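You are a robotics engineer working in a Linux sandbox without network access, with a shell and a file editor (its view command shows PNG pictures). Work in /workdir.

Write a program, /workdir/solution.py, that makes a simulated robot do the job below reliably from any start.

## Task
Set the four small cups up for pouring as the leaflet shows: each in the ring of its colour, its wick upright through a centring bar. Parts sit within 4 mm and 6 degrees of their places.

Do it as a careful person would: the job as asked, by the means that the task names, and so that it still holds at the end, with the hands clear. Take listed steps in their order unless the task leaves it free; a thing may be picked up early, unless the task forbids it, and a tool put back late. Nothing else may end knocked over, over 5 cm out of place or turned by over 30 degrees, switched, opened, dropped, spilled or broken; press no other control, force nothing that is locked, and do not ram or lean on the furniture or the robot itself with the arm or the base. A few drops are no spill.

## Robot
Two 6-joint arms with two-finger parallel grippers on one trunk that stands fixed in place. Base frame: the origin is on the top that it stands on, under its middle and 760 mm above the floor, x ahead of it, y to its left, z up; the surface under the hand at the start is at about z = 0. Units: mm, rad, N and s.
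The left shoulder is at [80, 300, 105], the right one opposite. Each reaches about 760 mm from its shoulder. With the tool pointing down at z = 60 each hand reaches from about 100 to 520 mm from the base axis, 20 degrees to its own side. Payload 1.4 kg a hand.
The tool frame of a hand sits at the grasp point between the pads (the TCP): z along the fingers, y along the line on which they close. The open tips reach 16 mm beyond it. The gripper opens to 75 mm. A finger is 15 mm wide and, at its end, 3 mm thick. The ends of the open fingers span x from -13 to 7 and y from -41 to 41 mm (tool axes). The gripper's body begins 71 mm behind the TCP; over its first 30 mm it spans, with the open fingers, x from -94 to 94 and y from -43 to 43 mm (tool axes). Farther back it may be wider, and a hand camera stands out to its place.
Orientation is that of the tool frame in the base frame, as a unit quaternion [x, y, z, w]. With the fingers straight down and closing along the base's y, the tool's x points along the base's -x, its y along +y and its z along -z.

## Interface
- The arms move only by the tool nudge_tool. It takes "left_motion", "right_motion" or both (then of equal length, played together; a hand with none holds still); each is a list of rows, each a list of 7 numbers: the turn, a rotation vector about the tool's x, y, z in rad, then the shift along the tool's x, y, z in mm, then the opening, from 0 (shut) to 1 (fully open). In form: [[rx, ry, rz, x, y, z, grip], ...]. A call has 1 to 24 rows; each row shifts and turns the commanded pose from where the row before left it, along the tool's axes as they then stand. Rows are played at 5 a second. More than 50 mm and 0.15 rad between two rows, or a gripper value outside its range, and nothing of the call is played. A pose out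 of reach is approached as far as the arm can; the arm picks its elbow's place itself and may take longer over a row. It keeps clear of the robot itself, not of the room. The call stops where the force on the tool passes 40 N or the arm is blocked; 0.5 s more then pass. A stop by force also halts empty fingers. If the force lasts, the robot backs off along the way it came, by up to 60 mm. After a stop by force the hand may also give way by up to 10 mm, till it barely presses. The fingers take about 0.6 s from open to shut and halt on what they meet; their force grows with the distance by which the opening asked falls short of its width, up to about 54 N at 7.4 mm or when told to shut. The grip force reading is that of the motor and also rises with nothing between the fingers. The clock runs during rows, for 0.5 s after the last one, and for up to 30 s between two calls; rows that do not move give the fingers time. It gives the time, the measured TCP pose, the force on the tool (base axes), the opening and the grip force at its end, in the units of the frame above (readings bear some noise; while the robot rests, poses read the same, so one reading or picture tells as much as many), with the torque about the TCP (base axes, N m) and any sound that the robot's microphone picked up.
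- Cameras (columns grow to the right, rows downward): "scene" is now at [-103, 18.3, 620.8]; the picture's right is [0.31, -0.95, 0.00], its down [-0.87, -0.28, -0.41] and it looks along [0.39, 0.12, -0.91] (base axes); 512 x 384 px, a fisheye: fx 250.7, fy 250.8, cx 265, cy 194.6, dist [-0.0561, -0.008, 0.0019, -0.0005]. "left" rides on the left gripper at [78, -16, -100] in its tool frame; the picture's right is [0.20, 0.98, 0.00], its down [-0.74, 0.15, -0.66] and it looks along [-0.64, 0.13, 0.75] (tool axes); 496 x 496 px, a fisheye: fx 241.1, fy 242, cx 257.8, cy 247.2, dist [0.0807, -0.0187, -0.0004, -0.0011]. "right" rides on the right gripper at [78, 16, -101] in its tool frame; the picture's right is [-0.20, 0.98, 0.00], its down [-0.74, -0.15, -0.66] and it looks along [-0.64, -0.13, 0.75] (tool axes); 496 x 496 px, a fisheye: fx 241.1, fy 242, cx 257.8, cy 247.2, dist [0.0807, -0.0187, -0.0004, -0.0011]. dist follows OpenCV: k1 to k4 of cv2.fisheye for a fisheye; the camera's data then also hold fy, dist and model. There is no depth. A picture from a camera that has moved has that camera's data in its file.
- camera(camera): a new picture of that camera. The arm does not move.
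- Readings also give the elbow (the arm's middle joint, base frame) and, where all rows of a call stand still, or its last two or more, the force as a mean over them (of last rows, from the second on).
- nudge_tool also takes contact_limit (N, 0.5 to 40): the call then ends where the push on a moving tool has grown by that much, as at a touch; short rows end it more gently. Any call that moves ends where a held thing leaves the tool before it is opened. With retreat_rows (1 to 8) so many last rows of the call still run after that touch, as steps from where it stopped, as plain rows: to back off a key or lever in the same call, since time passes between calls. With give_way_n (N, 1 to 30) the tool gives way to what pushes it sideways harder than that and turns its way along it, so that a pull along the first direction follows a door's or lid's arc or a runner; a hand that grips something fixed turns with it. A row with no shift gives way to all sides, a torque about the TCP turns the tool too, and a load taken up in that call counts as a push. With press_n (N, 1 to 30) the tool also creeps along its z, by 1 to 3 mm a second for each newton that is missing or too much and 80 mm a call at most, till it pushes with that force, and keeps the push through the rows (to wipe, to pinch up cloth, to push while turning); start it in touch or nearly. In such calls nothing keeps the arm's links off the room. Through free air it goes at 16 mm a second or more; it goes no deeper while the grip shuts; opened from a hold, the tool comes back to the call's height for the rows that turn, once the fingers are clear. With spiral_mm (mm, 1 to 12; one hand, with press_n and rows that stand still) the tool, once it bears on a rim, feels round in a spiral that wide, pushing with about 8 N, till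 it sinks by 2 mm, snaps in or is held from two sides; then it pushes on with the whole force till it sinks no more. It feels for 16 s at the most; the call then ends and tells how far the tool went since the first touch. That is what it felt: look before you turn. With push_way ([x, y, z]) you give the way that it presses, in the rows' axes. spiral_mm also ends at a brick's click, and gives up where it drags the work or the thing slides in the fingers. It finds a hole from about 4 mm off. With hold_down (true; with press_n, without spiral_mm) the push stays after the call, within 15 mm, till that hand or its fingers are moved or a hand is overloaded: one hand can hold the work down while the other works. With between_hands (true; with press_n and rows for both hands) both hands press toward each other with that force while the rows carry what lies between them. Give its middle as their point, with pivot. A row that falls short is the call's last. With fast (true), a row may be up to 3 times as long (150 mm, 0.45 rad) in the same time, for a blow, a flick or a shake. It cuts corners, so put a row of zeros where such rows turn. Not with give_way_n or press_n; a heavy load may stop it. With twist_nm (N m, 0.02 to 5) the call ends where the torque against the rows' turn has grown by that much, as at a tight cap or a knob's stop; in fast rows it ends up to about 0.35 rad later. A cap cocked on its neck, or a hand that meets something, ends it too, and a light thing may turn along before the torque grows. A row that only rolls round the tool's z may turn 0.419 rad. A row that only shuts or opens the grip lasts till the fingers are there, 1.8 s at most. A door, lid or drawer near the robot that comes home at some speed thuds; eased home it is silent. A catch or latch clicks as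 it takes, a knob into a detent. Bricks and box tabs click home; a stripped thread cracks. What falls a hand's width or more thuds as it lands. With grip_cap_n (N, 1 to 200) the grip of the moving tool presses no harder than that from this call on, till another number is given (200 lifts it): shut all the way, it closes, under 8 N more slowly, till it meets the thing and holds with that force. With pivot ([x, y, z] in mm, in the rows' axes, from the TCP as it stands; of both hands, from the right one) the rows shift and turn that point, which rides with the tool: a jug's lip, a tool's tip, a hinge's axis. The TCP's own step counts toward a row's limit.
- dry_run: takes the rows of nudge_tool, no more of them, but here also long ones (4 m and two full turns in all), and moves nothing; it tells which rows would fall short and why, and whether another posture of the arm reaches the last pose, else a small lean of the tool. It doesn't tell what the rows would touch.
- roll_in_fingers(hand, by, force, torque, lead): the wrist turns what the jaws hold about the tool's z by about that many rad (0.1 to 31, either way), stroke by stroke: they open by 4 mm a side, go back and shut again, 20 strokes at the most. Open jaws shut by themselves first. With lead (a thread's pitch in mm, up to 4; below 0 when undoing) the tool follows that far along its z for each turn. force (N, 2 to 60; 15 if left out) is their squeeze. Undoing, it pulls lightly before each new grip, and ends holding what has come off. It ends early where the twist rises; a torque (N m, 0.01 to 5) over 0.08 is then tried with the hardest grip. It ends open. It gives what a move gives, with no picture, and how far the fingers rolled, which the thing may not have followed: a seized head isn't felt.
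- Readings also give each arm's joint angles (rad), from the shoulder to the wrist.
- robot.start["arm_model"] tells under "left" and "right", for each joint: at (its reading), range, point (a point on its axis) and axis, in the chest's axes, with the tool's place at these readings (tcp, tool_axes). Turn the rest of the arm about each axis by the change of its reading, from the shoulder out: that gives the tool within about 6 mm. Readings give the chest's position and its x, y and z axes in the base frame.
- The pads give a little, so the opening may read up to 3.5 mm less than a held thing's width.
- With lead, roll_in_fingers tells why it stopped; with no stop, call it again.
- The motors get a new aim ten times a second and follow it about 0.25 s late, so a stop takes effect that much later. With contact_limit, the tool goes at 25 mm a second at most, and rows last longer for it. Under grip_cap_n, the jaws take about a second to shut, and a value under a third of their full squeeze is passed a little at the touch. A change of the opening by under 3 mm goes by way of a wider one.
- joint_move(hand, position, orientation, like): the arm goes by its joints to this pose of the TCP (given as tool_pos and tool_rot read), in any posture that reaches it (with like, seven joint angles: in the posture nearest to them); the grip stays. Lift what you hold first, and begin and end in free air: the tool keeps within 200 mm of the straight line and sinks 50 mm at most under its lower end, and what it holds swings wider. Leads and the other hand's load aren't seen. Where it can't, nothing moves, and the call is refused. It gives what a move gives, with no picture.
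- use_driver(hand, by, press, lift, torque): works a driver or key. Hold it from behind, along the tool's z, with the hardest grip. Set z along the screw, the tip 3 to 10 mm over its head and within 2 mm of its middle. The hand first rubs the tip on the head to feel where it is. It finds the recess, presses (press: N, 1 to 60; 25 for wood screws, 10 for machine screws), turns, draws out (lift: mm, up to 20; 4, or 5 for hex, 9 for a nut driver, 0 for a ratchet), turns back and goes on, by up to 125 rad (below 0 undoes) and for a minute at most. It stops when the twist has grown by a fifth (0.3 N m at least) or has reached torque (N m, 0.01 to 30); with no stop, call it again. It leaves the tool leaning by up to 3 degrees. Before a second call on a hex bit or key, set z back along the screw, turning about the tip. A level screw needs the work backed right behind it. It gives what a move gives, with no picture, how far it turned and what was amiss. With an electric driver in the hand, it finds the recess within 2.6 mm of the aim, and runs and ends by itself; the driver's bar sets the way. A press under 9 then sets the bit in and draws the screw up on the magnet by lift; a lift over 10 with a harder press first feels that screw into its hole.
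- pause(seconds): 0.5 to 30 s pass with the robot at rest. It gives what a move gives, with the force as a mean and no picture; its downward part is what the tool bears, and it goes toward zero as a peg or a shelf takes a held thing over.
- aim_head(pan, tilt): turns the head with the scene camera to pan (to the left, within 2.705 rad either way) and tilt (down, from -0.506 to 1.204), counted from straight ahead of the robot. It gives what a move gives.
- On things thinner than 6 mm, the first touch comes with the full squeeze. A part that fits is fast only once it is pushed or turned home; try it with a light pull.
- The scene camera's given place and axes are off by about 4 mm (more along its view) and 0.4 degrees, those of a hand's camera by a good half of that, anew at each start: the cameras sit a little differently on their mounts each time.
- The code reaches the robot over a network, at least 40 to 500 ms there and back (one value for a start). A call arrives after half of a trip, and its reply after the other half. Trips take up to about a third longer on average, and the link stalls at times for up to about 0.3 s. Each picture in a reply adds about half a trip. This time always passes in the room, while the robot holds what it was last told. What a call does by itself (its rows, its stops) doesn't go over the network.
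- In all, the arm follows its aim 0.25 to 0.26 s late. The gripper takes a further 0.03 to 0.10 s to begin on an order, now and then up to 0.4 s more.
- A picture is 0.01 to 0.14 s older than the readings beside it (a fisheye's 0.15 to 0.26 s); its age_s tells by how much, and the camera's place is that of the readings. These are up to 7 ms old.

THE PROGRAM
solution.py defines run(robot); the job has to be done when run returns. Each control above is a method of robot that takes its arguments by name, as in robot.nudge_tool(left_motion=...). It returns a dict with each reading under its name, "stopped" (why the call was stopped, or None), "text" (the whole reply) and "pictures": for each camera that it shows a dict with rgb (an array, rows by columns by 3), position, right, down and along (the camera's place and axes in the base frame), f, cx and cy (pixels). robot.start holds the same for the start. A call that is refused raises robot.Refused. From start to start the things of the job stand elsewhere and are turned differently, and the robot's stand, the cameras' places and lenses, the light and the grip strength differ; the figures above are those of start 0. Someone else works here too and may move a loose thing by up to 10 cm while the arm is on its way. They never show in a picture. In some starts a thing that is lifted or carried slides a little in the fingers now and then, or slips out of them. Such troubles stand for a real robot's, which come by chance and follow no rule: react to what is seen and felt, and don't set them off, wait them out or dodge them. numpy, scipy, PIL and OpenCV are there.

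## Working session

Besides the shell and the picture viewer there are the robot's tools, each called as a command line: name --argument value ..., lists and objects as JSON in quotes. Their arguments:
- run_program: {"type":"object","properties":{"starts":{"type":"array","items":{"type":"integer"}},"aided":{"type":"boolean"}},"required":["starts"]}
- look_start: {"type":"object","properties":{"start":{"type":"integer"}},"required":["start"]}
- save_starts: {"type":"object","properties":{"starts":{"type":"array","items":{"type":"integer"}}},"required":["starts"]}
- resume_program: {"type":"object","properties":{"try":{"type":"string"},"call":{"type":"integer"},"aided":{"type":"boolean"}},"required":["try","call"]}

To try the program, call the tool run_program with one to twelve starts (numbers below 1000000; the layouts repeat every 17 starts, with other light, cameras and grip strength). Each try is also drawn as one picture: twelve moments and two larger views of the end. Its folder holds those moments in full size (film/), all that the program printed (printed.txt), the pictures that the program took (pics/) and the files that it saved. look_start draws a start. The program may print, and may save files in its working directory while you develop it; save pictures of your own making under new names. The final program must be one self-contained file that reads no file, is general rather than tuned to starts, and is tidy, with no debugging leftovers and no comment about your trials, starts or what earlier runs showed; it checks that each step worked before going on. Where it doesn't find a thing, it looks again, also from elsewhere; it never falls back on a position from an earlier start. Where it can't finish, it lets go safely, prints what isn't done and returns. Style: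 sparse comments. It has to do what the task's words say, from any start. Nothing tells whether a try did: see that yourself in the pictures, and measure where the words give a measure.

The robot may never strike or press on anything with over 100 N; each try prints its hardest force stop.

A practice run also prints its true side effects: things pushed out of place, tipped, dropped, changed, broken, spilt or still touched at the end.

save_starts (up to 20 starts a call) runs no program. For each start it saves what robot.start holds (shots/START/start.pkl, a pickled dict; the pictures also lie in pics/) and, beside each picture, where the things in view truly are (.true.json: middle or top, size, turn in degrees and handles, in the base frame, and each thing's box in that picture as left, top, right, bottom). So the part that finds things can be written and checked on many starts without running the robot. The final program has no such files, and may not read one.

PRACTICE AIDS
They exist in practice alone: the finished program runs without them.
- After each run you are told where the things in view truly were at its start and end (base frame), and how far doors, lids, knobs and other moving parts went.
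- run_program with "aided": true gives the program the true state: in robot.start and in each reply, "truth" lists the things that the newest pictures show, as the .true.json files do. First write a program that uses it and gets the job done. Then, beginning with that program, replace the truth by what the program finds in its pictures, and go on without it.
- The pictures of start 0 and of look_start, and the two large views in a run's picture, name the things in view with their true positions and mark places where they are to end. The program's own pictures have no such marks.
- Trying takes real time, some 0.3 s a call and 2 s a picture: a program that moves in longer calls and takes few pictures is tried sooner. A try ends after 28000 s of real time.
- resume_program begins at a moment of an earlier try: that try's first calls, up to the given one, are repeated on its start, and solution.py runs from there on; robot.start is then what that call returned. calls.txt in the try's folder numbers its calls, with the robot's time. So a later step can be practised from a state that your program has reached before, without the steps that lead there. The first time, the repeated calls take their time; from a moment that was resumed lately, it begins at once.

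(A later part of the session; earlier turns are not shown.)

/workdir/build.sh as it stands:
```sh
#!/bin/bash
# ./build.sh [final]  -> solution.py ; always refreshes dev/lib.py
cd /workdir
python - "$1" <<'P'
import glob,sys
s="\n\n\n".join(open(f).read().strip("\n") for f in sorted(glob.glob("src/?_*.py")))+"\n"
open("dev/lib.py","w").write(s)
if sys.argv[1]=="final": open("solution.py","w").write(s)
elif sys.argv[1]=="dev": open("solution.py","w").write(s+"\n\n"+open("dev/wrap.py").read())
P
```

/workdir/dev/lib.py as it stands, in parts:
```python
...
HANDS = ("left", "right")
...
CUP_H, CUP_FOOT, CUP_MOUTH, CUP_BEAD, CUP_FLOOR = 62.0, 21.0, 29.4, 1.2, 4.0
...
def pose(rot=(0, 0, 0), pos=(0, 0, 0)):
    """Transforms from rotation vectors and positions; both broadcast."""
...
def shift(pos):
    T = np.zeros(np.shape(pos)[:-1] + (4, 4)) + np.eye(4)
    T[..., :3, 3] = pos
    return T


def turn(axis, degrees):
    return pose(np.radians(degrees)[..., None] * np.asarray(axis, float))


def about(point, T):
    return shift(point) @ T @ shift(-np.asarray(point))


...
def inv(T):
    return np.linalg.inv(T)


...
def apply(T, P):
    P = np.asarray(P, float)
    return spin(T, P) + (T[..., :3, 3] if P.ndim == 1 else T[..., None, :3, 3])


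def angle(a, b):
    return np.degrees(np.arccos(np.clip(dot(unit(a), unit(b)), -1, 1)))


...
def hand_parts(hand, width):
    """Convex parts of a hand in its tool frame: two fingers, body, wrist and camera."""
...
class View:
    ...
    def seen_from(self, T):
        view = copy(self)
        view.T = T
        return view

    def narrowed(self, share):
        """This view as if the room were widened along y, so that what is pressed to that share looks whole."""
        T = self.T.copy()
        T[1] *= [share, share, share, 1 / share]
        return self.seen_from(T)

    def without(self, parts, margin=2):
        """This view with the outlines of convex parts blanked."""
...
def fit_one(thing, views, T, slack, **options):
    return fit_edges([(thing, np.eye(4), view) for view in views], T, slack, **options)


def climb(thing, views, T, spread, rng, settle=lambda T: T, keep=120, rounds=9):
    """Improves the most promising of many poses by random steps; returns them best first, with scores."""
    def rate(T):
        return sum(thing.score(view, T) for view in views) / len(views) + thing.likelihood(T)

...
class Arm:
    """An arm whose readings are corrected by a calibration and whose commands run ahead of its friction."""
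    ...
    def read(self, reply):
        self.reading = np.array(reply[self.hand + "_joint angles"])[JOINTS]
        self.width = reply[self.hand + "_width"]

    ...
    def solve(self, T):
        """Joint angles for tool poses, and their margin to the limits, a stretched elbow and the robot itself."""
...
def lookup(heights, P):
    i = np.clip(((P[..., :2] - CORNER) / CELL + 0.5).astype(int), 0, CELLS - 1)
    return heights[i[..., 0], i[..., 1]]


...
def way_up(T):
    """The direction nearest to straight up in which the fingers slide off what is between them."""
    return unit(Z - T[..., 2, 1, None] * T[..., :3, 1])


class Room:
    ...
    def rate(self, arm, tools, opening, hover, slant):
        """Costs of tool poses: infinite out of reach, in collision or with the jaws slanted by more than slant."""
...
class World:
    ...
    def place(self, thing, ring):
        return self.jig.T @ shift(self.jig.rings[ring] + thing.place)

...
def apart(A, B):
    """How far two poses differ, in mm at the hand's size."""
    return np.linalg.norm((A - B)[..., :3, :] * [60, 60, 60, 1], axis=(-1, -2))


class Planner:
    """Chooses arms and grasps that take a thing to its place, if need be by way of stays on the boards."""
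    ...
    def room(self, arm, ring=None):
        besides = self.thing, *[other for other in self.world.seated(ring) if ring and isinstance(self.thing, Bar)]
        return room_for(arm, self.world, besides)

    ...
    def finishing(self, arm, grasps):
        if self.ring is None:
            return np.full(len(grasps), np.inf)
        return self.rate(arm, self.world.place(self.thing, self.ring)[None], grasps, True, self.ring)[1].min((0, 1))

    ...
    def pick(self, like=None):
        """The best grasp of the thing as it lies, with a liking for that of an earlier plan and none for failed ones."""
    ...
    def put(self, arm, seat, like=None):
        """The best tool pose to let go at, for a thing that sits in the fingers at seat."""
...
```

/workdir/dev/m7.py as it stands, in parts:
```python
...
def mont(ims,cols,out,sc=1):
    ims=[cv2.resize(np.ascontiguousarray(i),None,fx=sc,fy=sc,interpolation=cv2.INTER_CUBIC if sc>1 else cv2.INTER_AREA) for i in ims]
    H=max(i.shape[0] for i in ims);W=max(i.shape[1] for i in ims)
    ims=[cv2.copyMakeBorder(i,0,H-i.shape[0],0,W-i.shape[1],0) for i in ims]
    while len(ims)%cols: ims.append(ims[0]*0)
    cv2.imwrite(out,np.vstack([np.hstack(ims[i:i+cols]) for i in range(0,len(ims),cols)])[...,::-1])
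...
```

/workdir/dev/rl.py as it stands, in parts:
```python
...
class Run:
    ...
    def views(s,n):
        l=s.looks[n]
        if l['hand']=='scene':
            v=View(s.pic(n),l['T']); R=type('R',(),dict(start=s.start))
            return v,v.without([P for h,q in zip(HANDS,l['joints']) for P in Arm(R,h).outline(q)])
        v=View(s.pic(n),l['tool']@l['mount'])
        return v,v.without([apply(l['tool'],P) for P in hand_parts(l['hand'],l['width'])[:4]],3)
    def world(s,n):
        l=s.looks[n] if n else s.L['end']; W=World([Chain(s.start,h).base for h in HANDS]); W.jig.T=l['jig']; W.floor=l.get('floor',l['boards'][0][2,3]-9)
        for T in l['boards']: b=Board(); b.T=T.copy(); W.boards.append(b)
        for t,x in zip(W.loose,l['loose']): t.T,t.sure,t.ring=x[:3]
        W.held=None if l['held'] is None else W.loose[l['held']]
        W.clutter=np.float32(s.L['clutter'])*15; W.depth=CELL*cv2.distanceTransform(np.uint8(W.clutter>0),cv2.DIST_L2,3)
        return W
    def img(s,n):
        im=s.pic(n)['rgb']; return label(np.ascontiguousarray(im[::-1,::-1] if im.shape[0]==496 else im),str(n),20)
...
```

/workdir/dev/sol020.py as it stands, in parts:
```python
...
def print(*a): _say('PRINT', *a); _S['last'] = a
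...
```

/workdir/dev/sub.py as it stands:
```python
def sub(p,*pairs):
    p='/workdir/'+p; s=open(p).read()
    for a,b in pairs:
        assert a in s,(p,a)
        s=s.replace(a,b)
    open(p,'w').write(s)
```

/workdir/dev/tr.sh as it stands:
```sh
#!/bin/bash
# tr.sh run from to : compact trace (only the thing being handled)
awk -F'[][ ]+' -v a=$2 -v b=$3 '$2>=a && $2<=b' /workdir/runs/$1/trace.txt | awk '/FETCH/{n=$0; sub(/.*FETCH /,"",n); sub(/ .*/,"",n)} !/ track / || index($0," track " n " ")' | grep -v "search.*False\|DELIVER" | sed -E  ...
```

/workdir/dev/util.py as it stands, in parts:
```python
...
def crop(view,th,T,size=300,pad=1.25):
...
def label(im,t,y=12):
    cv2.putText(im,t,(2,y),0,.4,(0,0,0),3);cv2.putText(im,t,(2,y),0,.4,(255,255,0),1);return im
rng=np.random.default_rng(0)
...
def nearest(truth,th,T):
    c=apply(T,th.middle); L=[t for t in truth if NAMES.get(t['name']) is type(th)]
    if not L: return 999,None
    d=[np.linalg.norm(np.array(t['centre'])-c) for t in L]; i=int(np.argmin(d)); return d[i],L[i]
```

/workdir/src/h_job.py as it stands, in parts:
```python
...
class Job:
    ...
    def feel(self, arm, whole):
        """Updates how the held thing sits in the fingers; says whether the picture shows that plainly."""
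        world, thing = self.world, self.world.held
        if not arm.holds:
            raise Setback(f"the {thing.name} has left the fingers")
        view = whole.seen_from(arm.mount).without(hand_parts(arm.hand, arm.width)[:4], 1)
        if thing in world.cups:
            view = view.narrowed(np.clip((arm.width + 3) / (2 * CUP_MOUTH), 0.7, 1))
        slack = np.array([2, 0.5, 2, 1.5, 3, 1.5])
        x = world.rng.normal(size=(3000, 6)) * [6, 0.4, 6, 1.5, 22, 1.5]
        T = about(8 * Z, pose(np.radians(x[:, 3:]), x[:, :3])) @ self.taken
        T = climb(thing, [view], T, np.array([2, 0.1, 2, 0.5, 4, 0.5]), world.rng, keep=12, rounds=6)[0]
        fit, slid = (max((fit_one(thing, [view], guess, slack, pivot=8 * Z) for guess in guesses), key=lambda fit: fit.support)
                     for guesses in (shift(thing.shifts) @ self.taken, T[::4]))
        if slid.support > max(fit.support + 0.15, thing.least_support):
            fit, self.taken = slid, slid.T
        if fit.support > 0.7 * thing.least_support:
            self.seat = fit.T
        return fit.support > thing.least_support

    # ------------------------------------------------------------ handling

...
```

View /workdir/dev/m.png

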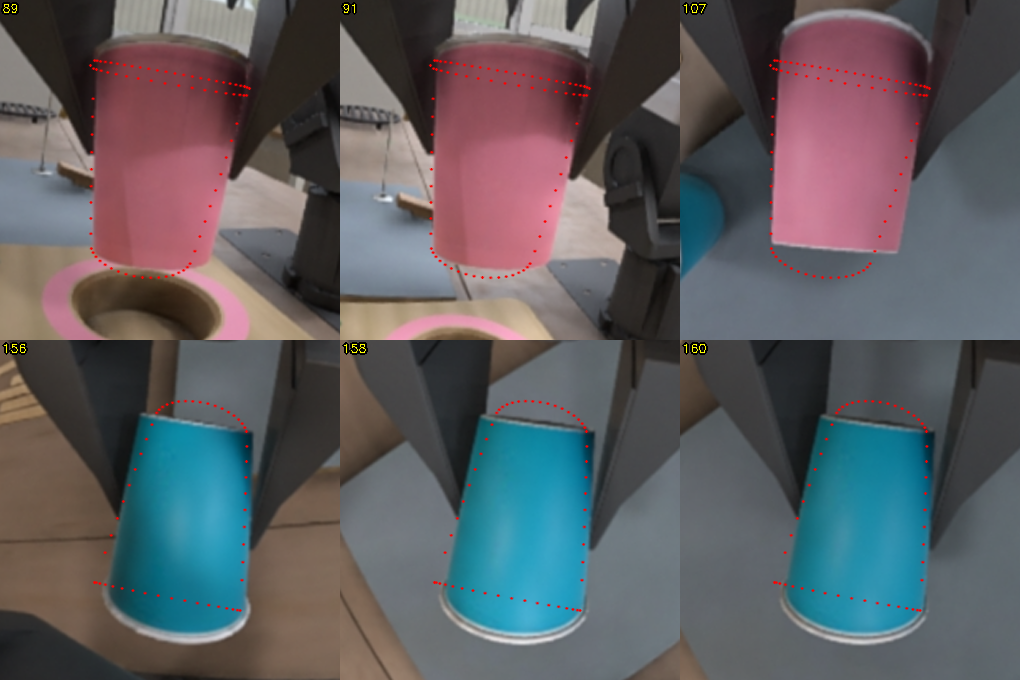

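```bash
cd /workdir/dev; cat > x53.py <<'E'
"""held-thing bench: python x53.py glob Kind [all]"""
from rl import *
from multiprocessing import Pool
KIND=getattr(lib,sys.argv[2])
def job(name):
    r=Run(name); out=[]; J=Job.__new__(Job); last=None
    for n,l in r.looks.items():
        if l['held'] is None or l['hand']=='scene': last=None; continue
        W=r.world(n); th=W.held
        if type(th) is not KIND: continue
        old=[x for x in open(r.dir+'/trace.txt') if x.startswith(f'[{n:3d}') and 'feel sup' in x]
        if not old: continue
        if last!=l['held']: J.taken=J.seat=l['taken']
        last=l['held']; J.world=W
        arm=type('A',(),dict(holds=True,mount=l['mount'],hand=l['hand'],width=l['width']))
        t0=time.time(); J.feel(arm,r.views(n)[0]); t0=time.time()-t0
        v=r.views(n)[0].seen_from(l['mount']).without(hand_parts(arm.hand,arm.width)[:4],1)
        if KIND is Cup: v=v.narrowed(np.clip((arm.width+3)/(2*CUP_MOUTH),.7,1))
        nxt=r.looks.get(min([m for m in r.looks if m>n],default=0),r.L['end'])
        s0,s1=(fit_one(th,[v],T,np.ones(6)*.01,reaches=(2,)).support for T in (nxt['seat'] if nxt['held'] is not None else l['seat'],J.seat))
        T=l['tool']@J.seat; e,t=nearest(l['truth'],th,T)
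        out.append(dict(run=name,n=n,s0=s0,s1=s1,dt=angle(T[:3,2],Z)-t['tilt'] if t else 0,e=e,seat=J.seat,v=None,time=t0,moved=apart(J.seat,l['taken'])))
    return out
if __name__=='__main__':
    R=sum(Pool(2).map(job,[os.path.basename(d) for g in sys.argv[1].split(',') for d in sorted(glob.glob('/workdir/runs/'+g))],1),[])
    pickle.dump(R,open('held.pkl','wb'))
    print(len(R),'old',np.percentile([x['s0'] for x in R],[2,10,25,50]),'new',np.percentile([x['s1'] for x in R],[2,10,25,50]),'dt',np.percentile([abs(x['dt']) for x in R],[50,90,98]),'time',np.mean([x['time'] for x in R]))
    for x in R:
        if x['s1']<.45 or abs(x['dt'])>5 or x['s1']<x['s0']-.08: print(x['run'],x['n'],f"{x['s0']:.2f} {x['s1']:.2f} dt{x['dt']:.0f} e{x['e']:.0f} moved {x['moved']:.0f}")
E
python - <<'E'
from sub import sub
s=open('/workdir/src/h_job.py').read()
a=s.index('        slack = np.array([2, 0.5, 2, 1.5, 3, 1.5])'); b=s.index('        if fit.support > 0.7 * thing.least_support')
s=s[:a]+'''        slack = np.array([2, 0.5, 2, 1.5, 3, 1.5])
        fits = [fit_one(thing, [view], T, slack, pivot=8 * Z) for T in (self.seat, *shift(thing.shifts) @ self.taken)]
        fit = max(fits, key=lambda fit: fit.support)
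        if fit.support < thing.least_support + 0.15:
            x = world.rng.normal(size=(3000, 6)) * [6, 0.4, 6, 1.5, 22, 1.5]
            T = about(8 * Z, pose(np.radians(x[:, 3:]), x[:, :3])) @ self.taken
            T = [*climb(thing, [view], T, np.array([2, 0.1, 2, 0.5, 4, 0.5]), world.rng, keep=12, rounds=6)[0][::4]]
            for guess in about(np.zeros(3), turn(Y, np.arange(-48, 49, 12))) @ self.taken:
                T.append(fit_one(thing, [view], guess, slack * [3, 2, 3, 2, 3, 2], pivot=8 * Z, reaches=(24, 18, 13, 9)).T)
            slid = max((fit_one(thing, [view], guess, slack, pivot=8 * Z) for guess in T), key=lambda fit: fit.support)
            if slid.support > max(fit.support + 0.15, thing.least_support):
                fit, self.taken = slid, slid.T
'''+s[b:]
s=s.replace('about(np.zeros(3), turn(Y, np.arange(-48, 49, 12)))','turn(Y, np.arange(-48, 49, 12))')
open('/workdir/src/h_job.py','w').write(s)
E
cd ..; ./build.sh; cd dev; time python x53.py '020*,017*' Cup
```

```text
378 old [0.03 0.44 0.55 0.66] new [0.08 0.51 0.61 0.69] dt [0.61 2.12 8.76] time 0.33759620706871074
020_start172 71 0.02 0.08 dt-9 e38 moved 37
020_start172 73 0.02 0.09 dt-9 e37 moved 37
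020_start172 75 0.03 0.08 dt-9 e38 moved 37
020_start172 82 0.03 0.06 dt-6 e37 moved 37
020_start172 84 0.03 0.02 dt-5 e33 moved 37
020_start172 86 0.04 0.02 dt-5 e33 moved 37
020_start172 91 0.04 0.02 dt-5 e32 moved 37
020_start172 93 0.03 0.02 dt-6 e33 moved 37
020_start172 95 0.04 0.02 dt-6 e33 moved 37
020_start172 430 0.34 0.34 dt17 e9 moved 2
020_start172 432 0.39 0.39 dt-17 e8 moved 2
020_start172 434 0.33 0.38 dt-16 e9 moved 1
020_start172 633 0.32 0.32 dt16 e6 moved 3
020_start172 635 0.50 0.50 dt21 e9 moved 8
020_start172 637 0.50 0.51 dt21 e8 moved 9
020_start173 115 0.48 0.74 dt9 e4 moved 13
020_start173 120 0.57 0.70 dt6 e2 moved 13
020_start180 126 0.44 0.44 dt0 e6 moved 1
020_start181 100 0.39 0.40 dt1 e14 moved 2
020_start183 137 0.31 0.31 dt0 e15 moved 1
020_start186 156 0.00 0.65 dt-6 e6 moved 35
020_start186 158 0.00 0.58 dt-8 e7 moved 33
020_start186 160 0.00 0.58 dt-8 e7 moved 32
017_start11 78 0.44 0.42 dt-0 e13 moved 1
017_start13 129 0.37 0.37 dt-0 e16 moved 2
017_start2 110 0.42 0.44 dt1 e4 moved 2
real	1m24.167s
user	2m45.156s
sys	0m1.115s
```

```bash
cd /workdir/dev; time python x53.py '020*' Wick;  time python x53.py '020*' Bar
```

```text
157 old [0.47 0.56 0.61 0.67] new [0.5  0.59 0.63 0.7 ] dt [0.72 1.66 2.61] time 0.16328598587376297
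020_start185 251 0.65 0.65 dt7 e20 moved 24
020_start185 254 0.53 0.49 dt-5 e20 moved 4
020_start185 256 0.58 0.61 dt-11 e20 moved 4
020_start185 280 0.64 0.47 dt-1 e6 moved 2
020_start185 282 0.72 0.63 dt1 e7 moved 18
020_start185 323 0.40 0.41 dt-1 e6 moved 3
225 old [0.41 0.46 0.54 0.62] new [0.43 0.48 0.57 0.63] dt [  0.59   1.98 177.36] time 0.6476831330193413
020_start173 402 0.38 0.38 dt3 e19 moved 8
020_start174 534 0.41 0.41 dt1 e8 moved 3
020_start174 537 0.42 0.42 dt-111 e16 moved 4
020_start174 539 0.46 0.46 dt-120 e12 moved 6
020_start174 541 0.46 0.47 dt-114 e12 moved 6
020_start174 562 0.64 0.64 dt-177 e13 moved 3
020_start174 564 0.70 0.70 dt-164 e11 moved 3
020_start174 566 0.59 0.60 dt-178 e10 moved 3
020_start174 570 0.50 0.62 dt-177 e9 moved 2
020_start180 363 0.45 0.46 dt-116 e9 moved 5
020_start180 365 0.41 0.58 dt-116 e9 moved 7
020_start180 484 0.63 0.63 dt-179 e7 moved 1
020_start180 486 0.61 0.62 dt-172 e6 moved 1
020_start180 488 0.44 0.44 dt-180 e5 moved 1
020_start180 493 0.41 0.46 dt-178 e3 moved 5
020_start181 354 0.36 0.44 dt1 e8 moved 2
020_start182 341 0.41 0.43 dt-0 e4 moved 4
020_start184 336 0.41 0.43 dt-0 e2 moved 4
020_start186 448 0.45 0.45 dt-29 e2 moved 8
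020_start186 450 0.46 0.46 dt-27 e7 moved 5
real	0m23.239s
user	0m38.526s
sys	0m0.925s

real	1m24.079s
user	2m43.295s
sys	0m1.200s
```

```bash
cd /workdir/dev; ./tr.sh 020_start186 424 500 210 | grep -v "track [owbgp][ril][a-z]* cup\|track wick"
```

```text
[428 1326] level 5.0 sup 0.63 seen 0.54
[430 1332] level -3.5 sup 0.69 seen 0.81
[430 1332] search bar2 True at [173.5 -245.8 8.5] tilt 9 yaw -114 | err [3.5 3.2 -2.5] tt 20
[430 1332] FETCH bar2 -> pink right c2.1 [176.7 -237.3 23.5] lean 4 j6 90 j7 -40 m0.14 at [173.5 -245.8 8.5] tilt 9 yaw -114 | err [3.5 3.2 -2.5] tt 20
[436 1358] level -2.7 sup 0.78 seen 0.72
[436 1358] track bar2 True sup 0.70 seen 1.00 at [169.3 -246.6 8.9] tilt 9 yaw -114 | err [-0.7 2.4 -2.1] tt 20
[438 1361] level -2.3 sup 0.79 seen 0.41
[438 1361] track bar2 True sup 0.69 seen 1.00 at [169.4 -245.9 7.7] tilt 10 yaw -114 | err [-0.6 3.1 -3.3] tt 20
[438 1361] approached right c2.2 [173.3 -237.9 22.9] lean 5 j6 87 j7 -43 m0.12
[440 1365] aimed [-0.4 0.1 1.1]
[445 1373] aimed [-1.5 -0.8 2. ]
[446 1376] grip 0 w 19.1 f 12.6
[448 1378] feel sup 0.37 0.39 0.45 0.40 0.45 0.40 0.39 0.43 0.34 w 18.8 seat [14.9 1.5 17.1] z [2.1 -3.6 -99.9] at [173.6 -251.4 39.9] tilt 7 yaw 81 | err [-1.4 1.6 -0.1] tt 36
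[450 1382] feel sup 0.36 0.43 0.43 0.44 0.46 0.45 0.39 0.33 0.40 w 18.3 seat [14.8 1.5 21.5] z [10.9 -1.2 -99.4] at [192.4 -69.4 155.8] tilt 10 yaw 100 | err [0.4 -0.4 6.8] tt 37
[450 1382] jig True sup 0.70 seen 0.47 at [228.8 -15.4 28.5] tilt 1 yaw -79 | err [2.8 2.6 0.5] tt 0
[451 1386] !! STOPPED stopped in row 5 (right hand): the held thing left the tool; the commanded pose is now the measured one
[451 1386] PRINT the right arm stopped: stopped in row 5 (right hand): the held thing left the tool; the commanded pose is now the measured one
[451 1386] RECOVER <run_path>.Setback: the right arm stopped: stopped in row 5 (right hand): the held thing left the tool; the commanded pose is now the measured one
[453 1388] PRINT the bar has left the fingers
[453 1388] RECOVER <run_path>.Setback: the bar has left the fingers
[454 1390] grip 4 w 31.7 f 0.0
[455 1392] EXPLORE ['bar2']
[457 1397] level 1.1 sup 0.74 seen 0.81
[457 1397] search bar2 True at [197.8 -68.4 80. ] tilt 90 yaw 103 | err [4.8 2.6 -0. ] tt 90
[459 1402] jig True sup 0.61 seen 0.52 at [230.4 -15.4 30.3] tilt 1 yaw -80 | err [4.4 2.6 2.3] tt 0
[459 1402] track bar2 True sup 0.36 seen 1.00 at [205.7 -72.2 74.4] tilt 0 yaw -76 | err [12.7 -1.2 -5.6] tt 90
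[459 1402] judge bar2 False None 1 in jig [4. 12.6 -2.3] sup 0.36 seen 1.00
[461 1409] jig True sup 0.62 seen 0.55 at [228.5 -15.2 27.6] tilt 1 yaw -80 | err [2.5 2.8 -0.4] tt 0
[461 1409] track bar2 False sup 0.24 seen 1.00 at [190.8 -70.4 74. ] tilt 1 yaw -80 | err [-2.2 0.6 -6. ] tt 90
[461 1409] judge bar2 False None 2 in jig [-0. 0. 0.] sup 0.24 seen 1.00
[463 1416] jig True sup 0.58 seen 0.56 at [227.8 -14.8 30. ] tilt 0 yaw -79 | err [1.8 3.2 2. ] tt 0
[463 1416] track bar2 False sup 0.31 seen 1.00 at [190.5 -69.9 76.8] tilt 0 yaw -79 | err [-2.5 1.1 -3.2] tt 90
[463 1416] judge bar2 False None 3 in jig [0. 0. 0.] sup 0.31 seen 1.00
[463 1416] EXPLORE ['bar2']
[465 1420] level 0.8 sup 0.74 seen 0.58
[465 1420] search bar2 True at [195.7 -67.9 80.4] tilt 90 yaw 102 | err [2.7 3.1 0.4] tt 90
[467 1425] jig True sup 0.62 seen 0.55 at [231.1 -16.8 29.6] tilt 0 yaw -80 | err [5.1 1.2 1.6] tt 0
[467 1425] track bar2 True sup 0.39 seen 1.00 at [201. -75.8 80.1] tilt 0 yaw -78 | err [8. -4.8 0.1] tt 90
[467 1425] judge bar2 False None 1 in jig [5.9 7.1 3.6] sup 0.39 seen 1.00
[469 1432] jig True sup 0.61 seen 0.56 at [228.1 -14.4 27.8] tilt 1 yaw -80 | err [2.1 3.6 -0.2] tt 0
[469 1432] track bar2 False sup 0.20 seen 1.00 at [190.6 -69.8 74.1] tilt 1 yaw -80 | err [-2.4 1.2 -5.9] tt 90
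[469 1432] judge bar2 False None 2 in jig [0. 0. 0.] sup 0.20 seen 1.00
[471 1438] jig True sup 0.58 seen 0.53 at [227.7 -14.4 29.8] tilt 1 yaw -79 | err [1.7 3.6 1.8] tt 0
[471 1438] track bar2 False sup 0.23 seen 1.00 at [190.5 -69.7 76.5] tilt 1 yaw -79 | err [-2.5 1.3 -3.5] tt 90
[471 1438] judge bar2 False None 3 in jig [0. 0. 0.] sup 0.23 seen 1.00
[471 1438] EXPLORE ['bar2']
[473 1442] level -0.7 sup 0.66 seen 0.62
[475 1448] level -2.5 sup 0.79 seen 0.83
[480 1470] level 4.6 sup 0.70 seen 0.72
[482 1478] level -1.9 sup 0.76 seen 0.93
[482 1478] search bar2 True at [259.5 -159.3 6.6] tilt 90 yaw -82 | err [66.5 -88.3 -73.4] tt 90
[482 1478] FETCH bar2 -> pink left c9.1 [259.4 -158.7 24.9] lean 16 j6 86 j7 -15 m0.45 at [259.5 -159.3 6.6] tilt 90 yaw -82 | err [66.5 -88.3 -73.4] tt 90
[483 1512] !! TEXT left hand out of reach, approached as far as the arm can: row 14 (row 14: the arm can't take that pose from this posture; short by 5.0 mm and 0.017 rad)
[483 1512] PRINT the left arm fell short
[483 1512] RECOVER <run_path>.Setback: the left arm fell short
[485 1517] FETCH bar2 -> pink right c9.3 [259.3 -157.7 24.4] lean 8 j6 83 j7 -58 m0.64 at [259.5 -159.3 6.6] tilt 90 yaw -82 | err [66.5 -88.3 -73.4] tt 90
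[491 1569] level -1.9 sup 0.90 seen 0.43
[491 1569] PRINT the bar is not where it was
[491 1569] RECOVER <run_path>.Setback: the bar is not where it was
[492 1574] EXPLORE ['bar2']
[494 1580] level -1.8 sup 0.78 seen 0.84
[496 1589] level -5.9 sup 0.56 seen 0.37
[496 1589] search bar2 True at [228.4 -111.6 87. ] tilt 95 yaw -88 | err [35.4 -40.6 7. ] tt 90
[496 1589] FETCH bar1 -> pink right c3.8 [464.5 -236. 16.6] lean 10 j6 100 j7 100 m0.28 at [465. -225.4 3.7] tilt 0 yaw -93 | err [5. 4.6 -2.3] tt 0
[499 1601] level -3.9 sup 0.79 seen 0.85
[499 1601] track bar1 True sup 0.64 seen 1.00 at [457. -230.1 1.9] tilt 1 yaw -92 | err [-3. -0.1 -4.1] tt 0
[499 1601] PRINT the hand finds no way in
[499 1601] RECOVER <run_path>.Setback: the hand finds no way in
[500 1634] FETCH bar2 -> pink left c9.3 [226.9 -111.4 104.8] lean 15 j6 90 j7 -18 m0.33 at [228.4 -111.6 87. ] tilt 95 yaw -88 | err [35.4 -40.6 7. ] tt 90
```

```bash
cd /workdir/dev; cat > cr.py <<'E'
"""crops with the believed pose after the look: cr.py run bar2 n n n"""
from rl import *
r=Run(sys.argv[1]); tag=sys.argv[2]; ims=[]
for n in map(int,sys.argv[3:]):
    nxt=min([m for m in r.looks if m>n],default=0); W=r.world(nxt); v=r.views(n)[0]
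    th=W.bars[int(tag[-1])] if tag[:3]=='bar' else W.wicks[int(tag[-1])] if tag[:4]=='wick' else [c for c in W.cups if c.colour==tag][0]
    T=th.T
    if r.looks[n]['held'] is not None and W.loose[r.looks[n]['held']] is th: T=r.looks[n]['tool']@(r.looks[nxt] if nxt else r.L['end'])['seat']
    ims.append(label(crop(v,th,T,300,2),str(n)))
mont(ims,4,'/workdir/dev/m.png',1)
E
rm -f m.png; python cr.py 020_start186 bar2 430 436 438 448 450 457 459 461; python - <<'E'
from rl import *
r=Run('020_start186')
for n in (436,448,450): print([t for t in r.looks[n]['truth'] if 'bar' in t['name'] and abs(t['centre'][0]-180)<30])
E
```

```text
[{'name': 'wick centring bar', 'centre': [170.0, -249.0, 11.0], 'size': [76.0, 16.0, 11.0], 'yaw': -114.0, 'tilt': 20, 'foot_top_z': [-2.0, 24.0]}, {'name': 'wick centring bar', 'centre': [172.0, 20.0, 75.0], 'size': [76.0, 16.0, 11.0], 'yaw': 102.0, 'tilt': 0, 'foot_top_z': [69.0, 80.0]}]
[{'name': 'wick centring bar', 'centre': [175.0, -253.0, 40.0], 'size': [76.0, 16.0, 11.0], 'yaw': -99.0, 'tilt': 36, 'foot_top_z': [27.0, 53.0]}, {'name': 'wick centring bar', 'centre': [172.0, 20.0, 75.0], 'size': [76.0, 16.0, 11.0], 'yaw': 102.0, 'tilt': 0, 'foot_top_z': [69.0, 80.0]}]
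[{'name': 'wick centring bar', 'centre': [192.0, -69.0, 149.0], 'size': [76.0, 16.0, 11.0], 'yaw': -78.0, 'tilt': 37, 'foot_top_z': [126.0, 172.0]}, {'name': 'wick centring bar', 'centre': [172.0, 20.0, 75.0], 'size': [76.0, 16.0, 11.0], 'yaw': 102.0, 'tilt': 0, 'foot_top_z': [69.0, 80.0]}]
```

View /workdir/dev/m.png

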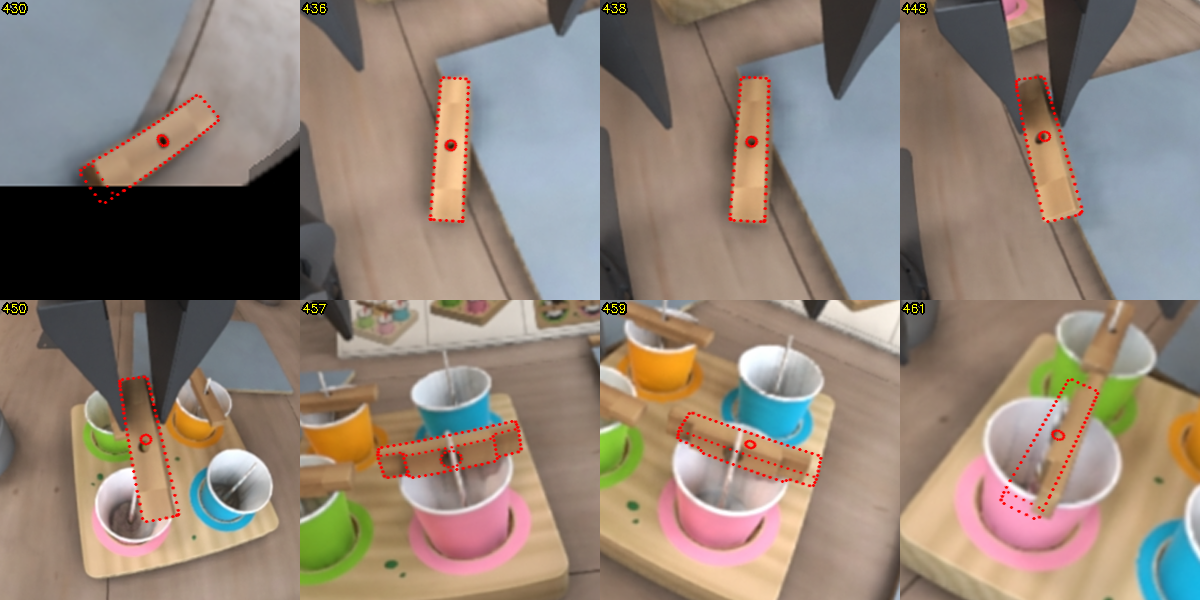

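```bash
cd /workdir/dev; ./tr.sh 020_start178 146 260 210 | grep -v "track [owbgp][rilu][a-z]* cup\|track bar" | head -70; cat x37.py
```

```text
[146 422] jig True sup 0.62 seen 0.58 at [249.2 108.6 27.7] tilt 1 yaw -74 | err [0.2 3.6 -0.3] tt 0
[146 422] judge orange cup True orange 1 in jig [0.8 -0.6 -0.7] sup 0.81 seen 1.00
[146 422] => ring orange in jig [-45.9 46.3 -18.7]
[146 422] FETCH wick3 -> orange right c0.7 [354.8 -236.2 85.2] lean 25 j6 89 j7 1 m0.76 at [356. -235.4 46.9] tilt 1 yaw 101 | err [14. -5.4 -5.1] tt 0
[151 441] level -3.5 sup 0.83 seen 0.52
[151 441] track wick3 True sup 0.72 seen 1.00 at [352.1 -229.8 48.3] tilt 1 yaw 104 | err [10.1 0.2 -3.7] tt 0
[153 446] level -3.7 sup 0.77 seen 0.50
[153 446] track wick3 True sup 0.73 seen 0.91 at [352.5 -229.6 48.1] tilt 1 yaw 104 | err [10.5 0.4 -3.9] tt 0
[153 446] approached right c0.7 [351.3 -229.6 86.4] lean 24 j6 90 j7 -0 m0.75
[155 452] aimed [0.6 0.7 0. ]
[156 455] aimed [-1. -0.7 -0.1]
[157 458] grip 0 w 2.1 f 13.7
[159 460] feel sup 0.70 0.66 0.68 0.65 w 2.1 seat [29.6 -0.9 72.4] z [-38.3 0.3 -92.4] at [351.7 -231.9 78. ] tilt 2 yaw 14 | err [9.7 1.1 -4. ] tt 0
[159 460] PRINT the hand finds no way in
[159 460] RECOVER <run_path>.Setback: the hand finds no way in
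[161 467] feel sup 0.70 0.63 0.64 0.66 w 2.1 seat [29.6 -1. 72.5] z [-38.7 0.4 -92.2] at [351.7 -231.6 106.5] tilt 1 yaw 14 | err [10.7 1.4 -2.5] tt 1
[161 467] PRINT the hand finds no way in
[161 467] RECOVER <run_path>.Setback: the hand finds no way in
[163 470] feel sup 0.70 0.56 0.66 0.70 w 2.1 seat [29.6 -1.1 72.6] z [-38.5 0.7 -92.3] at [351.1 -232.3 136.3] tilt 2 yaw 14 | err [10.1 0.7 -2.7] tt 0
[163 470] PRINT the hand finds no way in
[163 470] RECOVER <run_path>.Setback: the hand finds no way in
[165 478] feel sup 0.73 0.63 0.66 0.69 w 2.1 seat [29.6 -1. 72.4] z [-39. 0.6 -92.1] at [351.8 -232.1 165.5] tilt 1 yaw 14 | err [10.8 0.9 -3.5] tt 0
[165 478] PRINT the hand finds no way in
[165 478] RECOVER <run_path>.Setback: the hand finds no way in
[167 487] grip 6 w 24.1 f 0.1
[168 490] EXPLORE ['wick3']
[170 493] level -2.3 sup 0.74 seen 0.50
[170 493] search wick3 True at [352.4 -233.6 49.5] tilt 1 yaw -91 | err [12.4 -0.6 -2.5] tt 0
[170 493] FETCH wick0 -> orange right c0.6 [293.5 -237.5 87.8] lean 23 j6 91 j7 4 m0.42 at [293.9 -237.3 49.4] tilt 2 yaw 132 | err [11.9 -2.3 -2.6] tt 0
[172 501] level -1.6 sup 0.80 seen 0.61
[172 501] track wick0 True sup 0.70 seen 1.00 at [294.5 -237.4 50.2] tilt 1 yaw 132 | err [12.5 -2.4 -1.8] tt 0
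[174 506] level -2.2 sup 0.79 seen 0.55
[174 506] track wick0 True sup 0.70 seen 0.87 at [291.6 -236.9 49.6] tilt 1 yaw 132 | err [9.6 -1.9 -2.4] tt 0
[174 506] approached right c0.7 [290.3 -236.9 87.9] lean 25 j6 92 j7 4 m0.39
[175 512] aimed [-1. 0.8 -1.2]
[176 514] aimed [-0.1 0.6 -0.8]
[177 517] grip 0 w 1.9 f 11.4
[179 520] feel sup 0.70 0.53 0.64 0.66 w 1.9 seat [31.4 -0.9 73.5] z [-39.2 0.6 -92. ] at [292. -236.3 81.4] tilt 1 yaw 12 | err [10. -0.3 -2.6] tt 1
[179 520] PRINT the hand finds no way in
[179 520] RECOVER <run_path>.Setback: the hand finds no way in
[181 527] feel sup 0.71 0.62 0.65 0.67 w 1.9 seat [31.5 -0.8 73.4] z [-39.6 0.4 -91.8] at [292.1 -236.7 111.9] tilt 1 yaw 12 | err [10.1 -0.7 -2.1] tt 1
[181 527] PRINT the hand finds no way in
[181 527] RECOVER <run_path>.Setback: the hand finds no way in
[183 531] feel sup 0.73 0.55 0.66 0.69 w 1.9 seat [31.5 -0.8 73.4] z [-39.3 0.5 -91.9] at [291.8 -236.3 141.3] tilt 1 yaw 12 | err [9.8 -0.3 -1.7] tt 1
[183 531] PRINT the hand finds no way in
[183 531] RECOVER <run_path>.Setback: the hand finds no way in
[185 539] feel sup 0.70 0.61 0.50 0.64 w 1.9 seat [31.6 -1. 73.6] z [-39.9 0.6 -91.7] at [292. -237.1 171.2] tilt 1 yaw 12 | err [11. -1.1 -2.8] tt 1
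[185 539] PRINT the hand finds no way in
[185 539] RECOVER <run_path>.Setback: the hand finds no way in
[187 548] grip 5 w 24.0 f 0.0
[188 550] EXPLORE ['wick0']
[190 555] level -4.7 sup 0.74 seen 0.59
[190 555] search wick0 True at [292.7 -239.3 47.1] tilt 2 yaw -110 | err [10.7 -3.3 -4.9] tt 0
[190 555] FETCH wick0 -> orange right c0.8 [292.3 -239. 85.5] lean 23 j6 105 j7 36 m0.60 at [292.7 -239.3 47.1] tilt 2 yaw -110 | err [10.7 -3.3 -4.9] tt 0
[192 564] level -2.4 sup 0.79 seen 0.55
[192 564] track wick0 True sup 0.71 seen 1.00 at [291.9 -238.1 49.3] tilt 1 yaw -110 | err [9.9 -2.1 -2.7] tt 0
[194 569] level -2.8 sup 0.76 seen 0.55
[194 569] track wick0 True sup 0.72 seen 1.00 at [291.5 -238.7 49. ] tilt 1 yaw -110 | err [9.5 -2.7 -3. ] tt 0
[194 569] approached right c0.8 [290.8 -238.1 87.3] lean 24 j6 105 j7 37 m0.59
[195 575] aimed [-1.3 -0.5 -0.3]
[197 579] aimed [1.1 0.2 -0.8]
[198 583] grip 0 w 1.8 f 33.4
[200 585] feel sup 0.70 0.65 0.63 0.65 w 1.8 seat [34. -1.4 73.2] z [-41.2 0.5 -91.1] at [291.7 -240.3 79. ] tilt 1 yaw -20 | err [11.7 -2.3 -3. ] tt 1
[202 592] feel sup 0.75 0.65 0.68 0.68 w 1.8 seat [34.8 -0.6 72. ] z [-41.5 0.2 -91. ] at [278.2 174.2 182.8] tilt 13 yaw 61 | err [-0.8 3.2 0.8] tt 12
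[202 592] jig True sup 0.75 seen 0.29 at [250.5 107.6 29. ] tilt 1 yaw -73 | err [1.5 2.6 1. ] tt 0
[204 595] feel sup 0.77 0.67 0.73 0.67 w 1.8 seat [33.4 -0.9 73.6] z [-41. 0.3 -91.2] at [283.2 169.9 128.5] tilt 6 yaw 63 | err [1.2 4.9 0.5] tt 5
[204 595] jig True sup 0.73 seen 0.39 at [250.7 106.7 29.6] tilt 1 yaw -73 | err [1.7 1.7 1.6] tt 0
[204 595] approached right c1.2 [281.1 165. 97.3] lean 25 j6 91 j7 3 m0.42 final=True
[208 604] aimed [-0.2 0.1 0.9]
[211 614] aimed [-1.1 -0.7 -0.2]
from rl import *
r=Run('017_start13'); ns=[n for n in r.looks if n>139]; n=ns[2]; W=r.world(n); l=r.looks[n]
R=type('R',(),dict(start=r.start)); arms=[Arm(R,h) for h in HANDS]; arms[0].other,arms[1].other=arms[1],arms[0]
for a in arms: a.errors=[x for x in r.looks.values() if x['hand']==a.hand][-1].get('errors')
print(arms[0].errors*1000)
th=W.cups[2]; th.sure=True; print(th.name,th.centre,angle(th.T[:3,2],Z),th.T[:3,2],[b.centre for b in W.boards])
P=Planner(W,arms,th,'green'); p=P.pick(); print(p.cost)
T=th.squared(th.T); tools,c=P.rate(arms[0],T[None],th.grasps,False); print('feasible',np.isfinite(c).sum(),c.min())
q,m=arms[0].solve(tools.reshape(-1,4,4)); fl=tools.reshape(-1,4,4); ok=(fl[:,2,2]<-.25)&(np.abs(fl[:,2,1])<np.sin(np.radians(21)))
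mh=arms[0].solve(shift(30*way_up(fl))@fl)[1]
i=np.argsort(-np.where(ok,np.minimum(m,mh),-9))[:8]
for k in i: print('m %.3f %.3f'%(m[k],mh[k]),np.degrees(q[k]).round(),fl[k,:3,3].round(),'clear %.0f'%arms[0].clearance(q[k]-arms[0].errors[0]),c.ravel()[k], arms[0].chain.margin(q[k]-arms[0].errors[0]).round(2))
print(np.degrees(arms[0].chain.limits).round().tolist())
if P.stays: print(np.isfinite(P.stays[3]).sum(1), np.isfinite(P.stays[3][0])[np.unravel_index(i,c.shape)[2]])
mont([r.img(6),r.img(n)[:384]],2,'/workdir/dev/m.png',1) if 0 else cv2.imwrite('m.png',np.hstack([r.img(6),r.img(n)[60:444]])[...,::-1])
for arm in arms:
    q,m=arm.solve(fl); mh=arm.solve(shift(30*way_up(fl))@fl)[1]; room=P.room(arm)
    parts=hand_parts(arm.hand,FULL); F,H=np.vstack(parts[:2]),np.vstack(parts[2:]); A,Q=apply(fl,F),apply(fl,H)
    g1=(A[...,2]-lookup(room.near,A)); g2=(Q[...,2]-lookup(room.wide,Q))-7
    gap=np.minimum(g1.min(1),g2.min(1)); good=ok&(gap>-2.5)
    print(arm.hand,'free',good.sum(),'reach',(ok&(m>0)).sum())
    for k in np.argsort(-np.where(good,m,-9))[:5]: print('  free m %.3f %.3f'%(m[k],mh[k]),np.degrees(q[k]).round(),fl[k,:3,3].round(),'lean %.0f clear %.0f'%(angle(fl[k,:3,2],-Z),arm.clearance(q[k]-arm.errors[0])))
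    for k in np.argsort(-np.where(ok,m,-9))[:4]: print('  reach m %.3f %.3f'%(m[k],mh[k]),'lean %.0f'%angle(fl[k,:3,2],-Z),g1[k].min().round(),A[k,g1[k].argmin()].round(),g2[k].min().round(),Q[k,g2[k].argmin()].round(),H[g2[k].argmin()].round())
```

```bash
cd /workdir/dev; cat >> rl.py <<'E'
E
python - <<'E'
s=open('/workdir/dev/rl.py').read()
s=s.replace("    def img(s,n):","""    def state(s,n):
        '''world right after look n, and the arms'''
        nxt=min([m for m in s.looks if m>n],default=0); W=s.world(nxt); R=type('R',(),dict(start=s.start)); arms=[Arm(R,h) for h in HANDS]; arms[0].other,arms[1].other=arms[1],arms[0]
        for a in arms:
            own=[x for x in s.looks.values() if x['hand']==a.hand]; a.errors,a.mount=own[-1]['errors'],own[-1]['mount']
            x=[x for x in own if x['n']<=n][-1]; a.reading,a.command,a.width=x['reading'],x['command'],x['width']
        return W,arms,(s.looks[nxt] if nxt else s.L['end'])['seat']
    def img(s,n):""")
open('/workdir/dev/rl.py','w').write(s)
E
cat > x54.py <<'E'
from rl import *
np.set_printoptions(precision=2,suppress=True,linewidth=200)
def why(P,arm,tools,opening,ring=None):
    fl=tools.reshape(-1,4,4); q,m=arm.solve(fl); mh=arm.solve(shift(30*way_up(fl))@fl)[1]; room=P.room(arm,ring)
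    parts=hand_parts(arm.hand,opening); F,H=np.vstack(parts[:2]),np.vstack(parts[2:]); A,Q=apply(fl,F),apply(fl,H)
    g1=(A[...,2]-lookup(room.near,A)); g2=(Q[...,2]-lookup(room.wide,Q))-7; ok=(m>0)&(mh>0)&(fl[:,2,2]<-.25)
    gap=np.minimum(g1.min(1),g2.min(1)); print(arm.hand,'reach',ok.sum(),'free',(ok&(gap>-2.5)).sum())
    for k in np.argsort(-np.where(ok,gap,-999))[:3]: print('   m %.2f lean %.0f'%(m[k],angle(fl[k,:3,2],-Z)),g1[k].min().round(1),A[k,g1[k].argmin()].round(),F[g1[k].argmin()].round(),g2[k].min().round(),Q[k,g2[k].argmin()].round())
if __name__=='__main__':
    r=Run('020_start178'); W,arms,seat=r.state(159); th=W.held; P=Planner(W,arms,th,'orange')
    print(P.put(arms[1],seat).cost); why(P,arms[1],P.rate(arms[1],W.place(th,'orange')[None],inv(seat)[None],True,'orange')[0],th.parting,'orange')
    print(len(P.stays[0]),P.stays[2]); why(P,arms[1],P.rate(arms[1],P.stays[0],inv(seat)[None],True)[0],th.parting)
    r=Run('020_start186'); W,arms,seat=r.state(499); th=W.bars[1]; P=Planner(W,arms,th,'pink'); print(P.pick().cost,th.centre,W.floor,[b.centre for b in W.boards],[(b.centre,b.sure) for b in W.bars])
    print(P.finishing(arms[1],th.grasps).min())
    why(P,arms[1],P.rate(arms[1],th.T[None],th.grasps,False)[0],th.opening)
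E
python x54.py
```

```text
inf
right reach 3 free 3
   m 0.35 lean 23 3.4 [293. 163.  75.] [  7. -13.  16.] 63.0 [250.  44. 141.]
   m 0.36 lean 23 3.3 [291. 160.  75.] [  7. -13.  16.] 63.0 [220.  57. 141.]
   m 0.33 lean 23 3.3 [289. 157.  75.] [  7. -13.  16.] 63.0 [194.  76. 142.]
12 [3.24 3.26 3.24 3.26 3.24 3.26 3.25 3.24 3.29 3.25 3.26 3.26]
right reach 0 free 0
   m -1.04 lean 23 60.7 [202. 427.  66.] [  7. -13.  16.] -381.0 [ 78. 441. 134.]
   m -1.04 lean 23 60.7 [205. 427.  66.] [  7. -13.  16.] -381.0 [ 81. 409. 134.]
   m -1.04 lean 23 60.7 [208. 428.  66.] [  7. -13.  16.] -381.0 [ 93. 378. 134.]
inf [ 457.05 -230.06    1.89] -3.920084348529972 [array([324.99, 208.97,   7.79]), array([ 308.05, -290.86,    5.08])] [(array([173.51,  23.12,  78.81]), np.True_), (array([ 457.05, -230.06,    1.89]), True), (array([ 228.43, -111.58,   87.01]), True), (array([265.59,  40.  ,  77.75]), np.True_)]
0.16097546636828397
right reach 111 free 0
   m 0.47 lean 5 -5.6 [ 440. -263.   -1.] [ -3. -16.  16.] 64.0 [ 435. -360.   76.]
   m 0.46 lean 5 -5.7 [ 440. -255.   -1.] [ -3. -16.  16.] 64.0 [ 435. -352.   76.]
   m 0.40 lean 5 -5.7 [ 441. -245.   -1.] [-3. 16. 16.] 66.0 [ 440. -185.   78.]
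```

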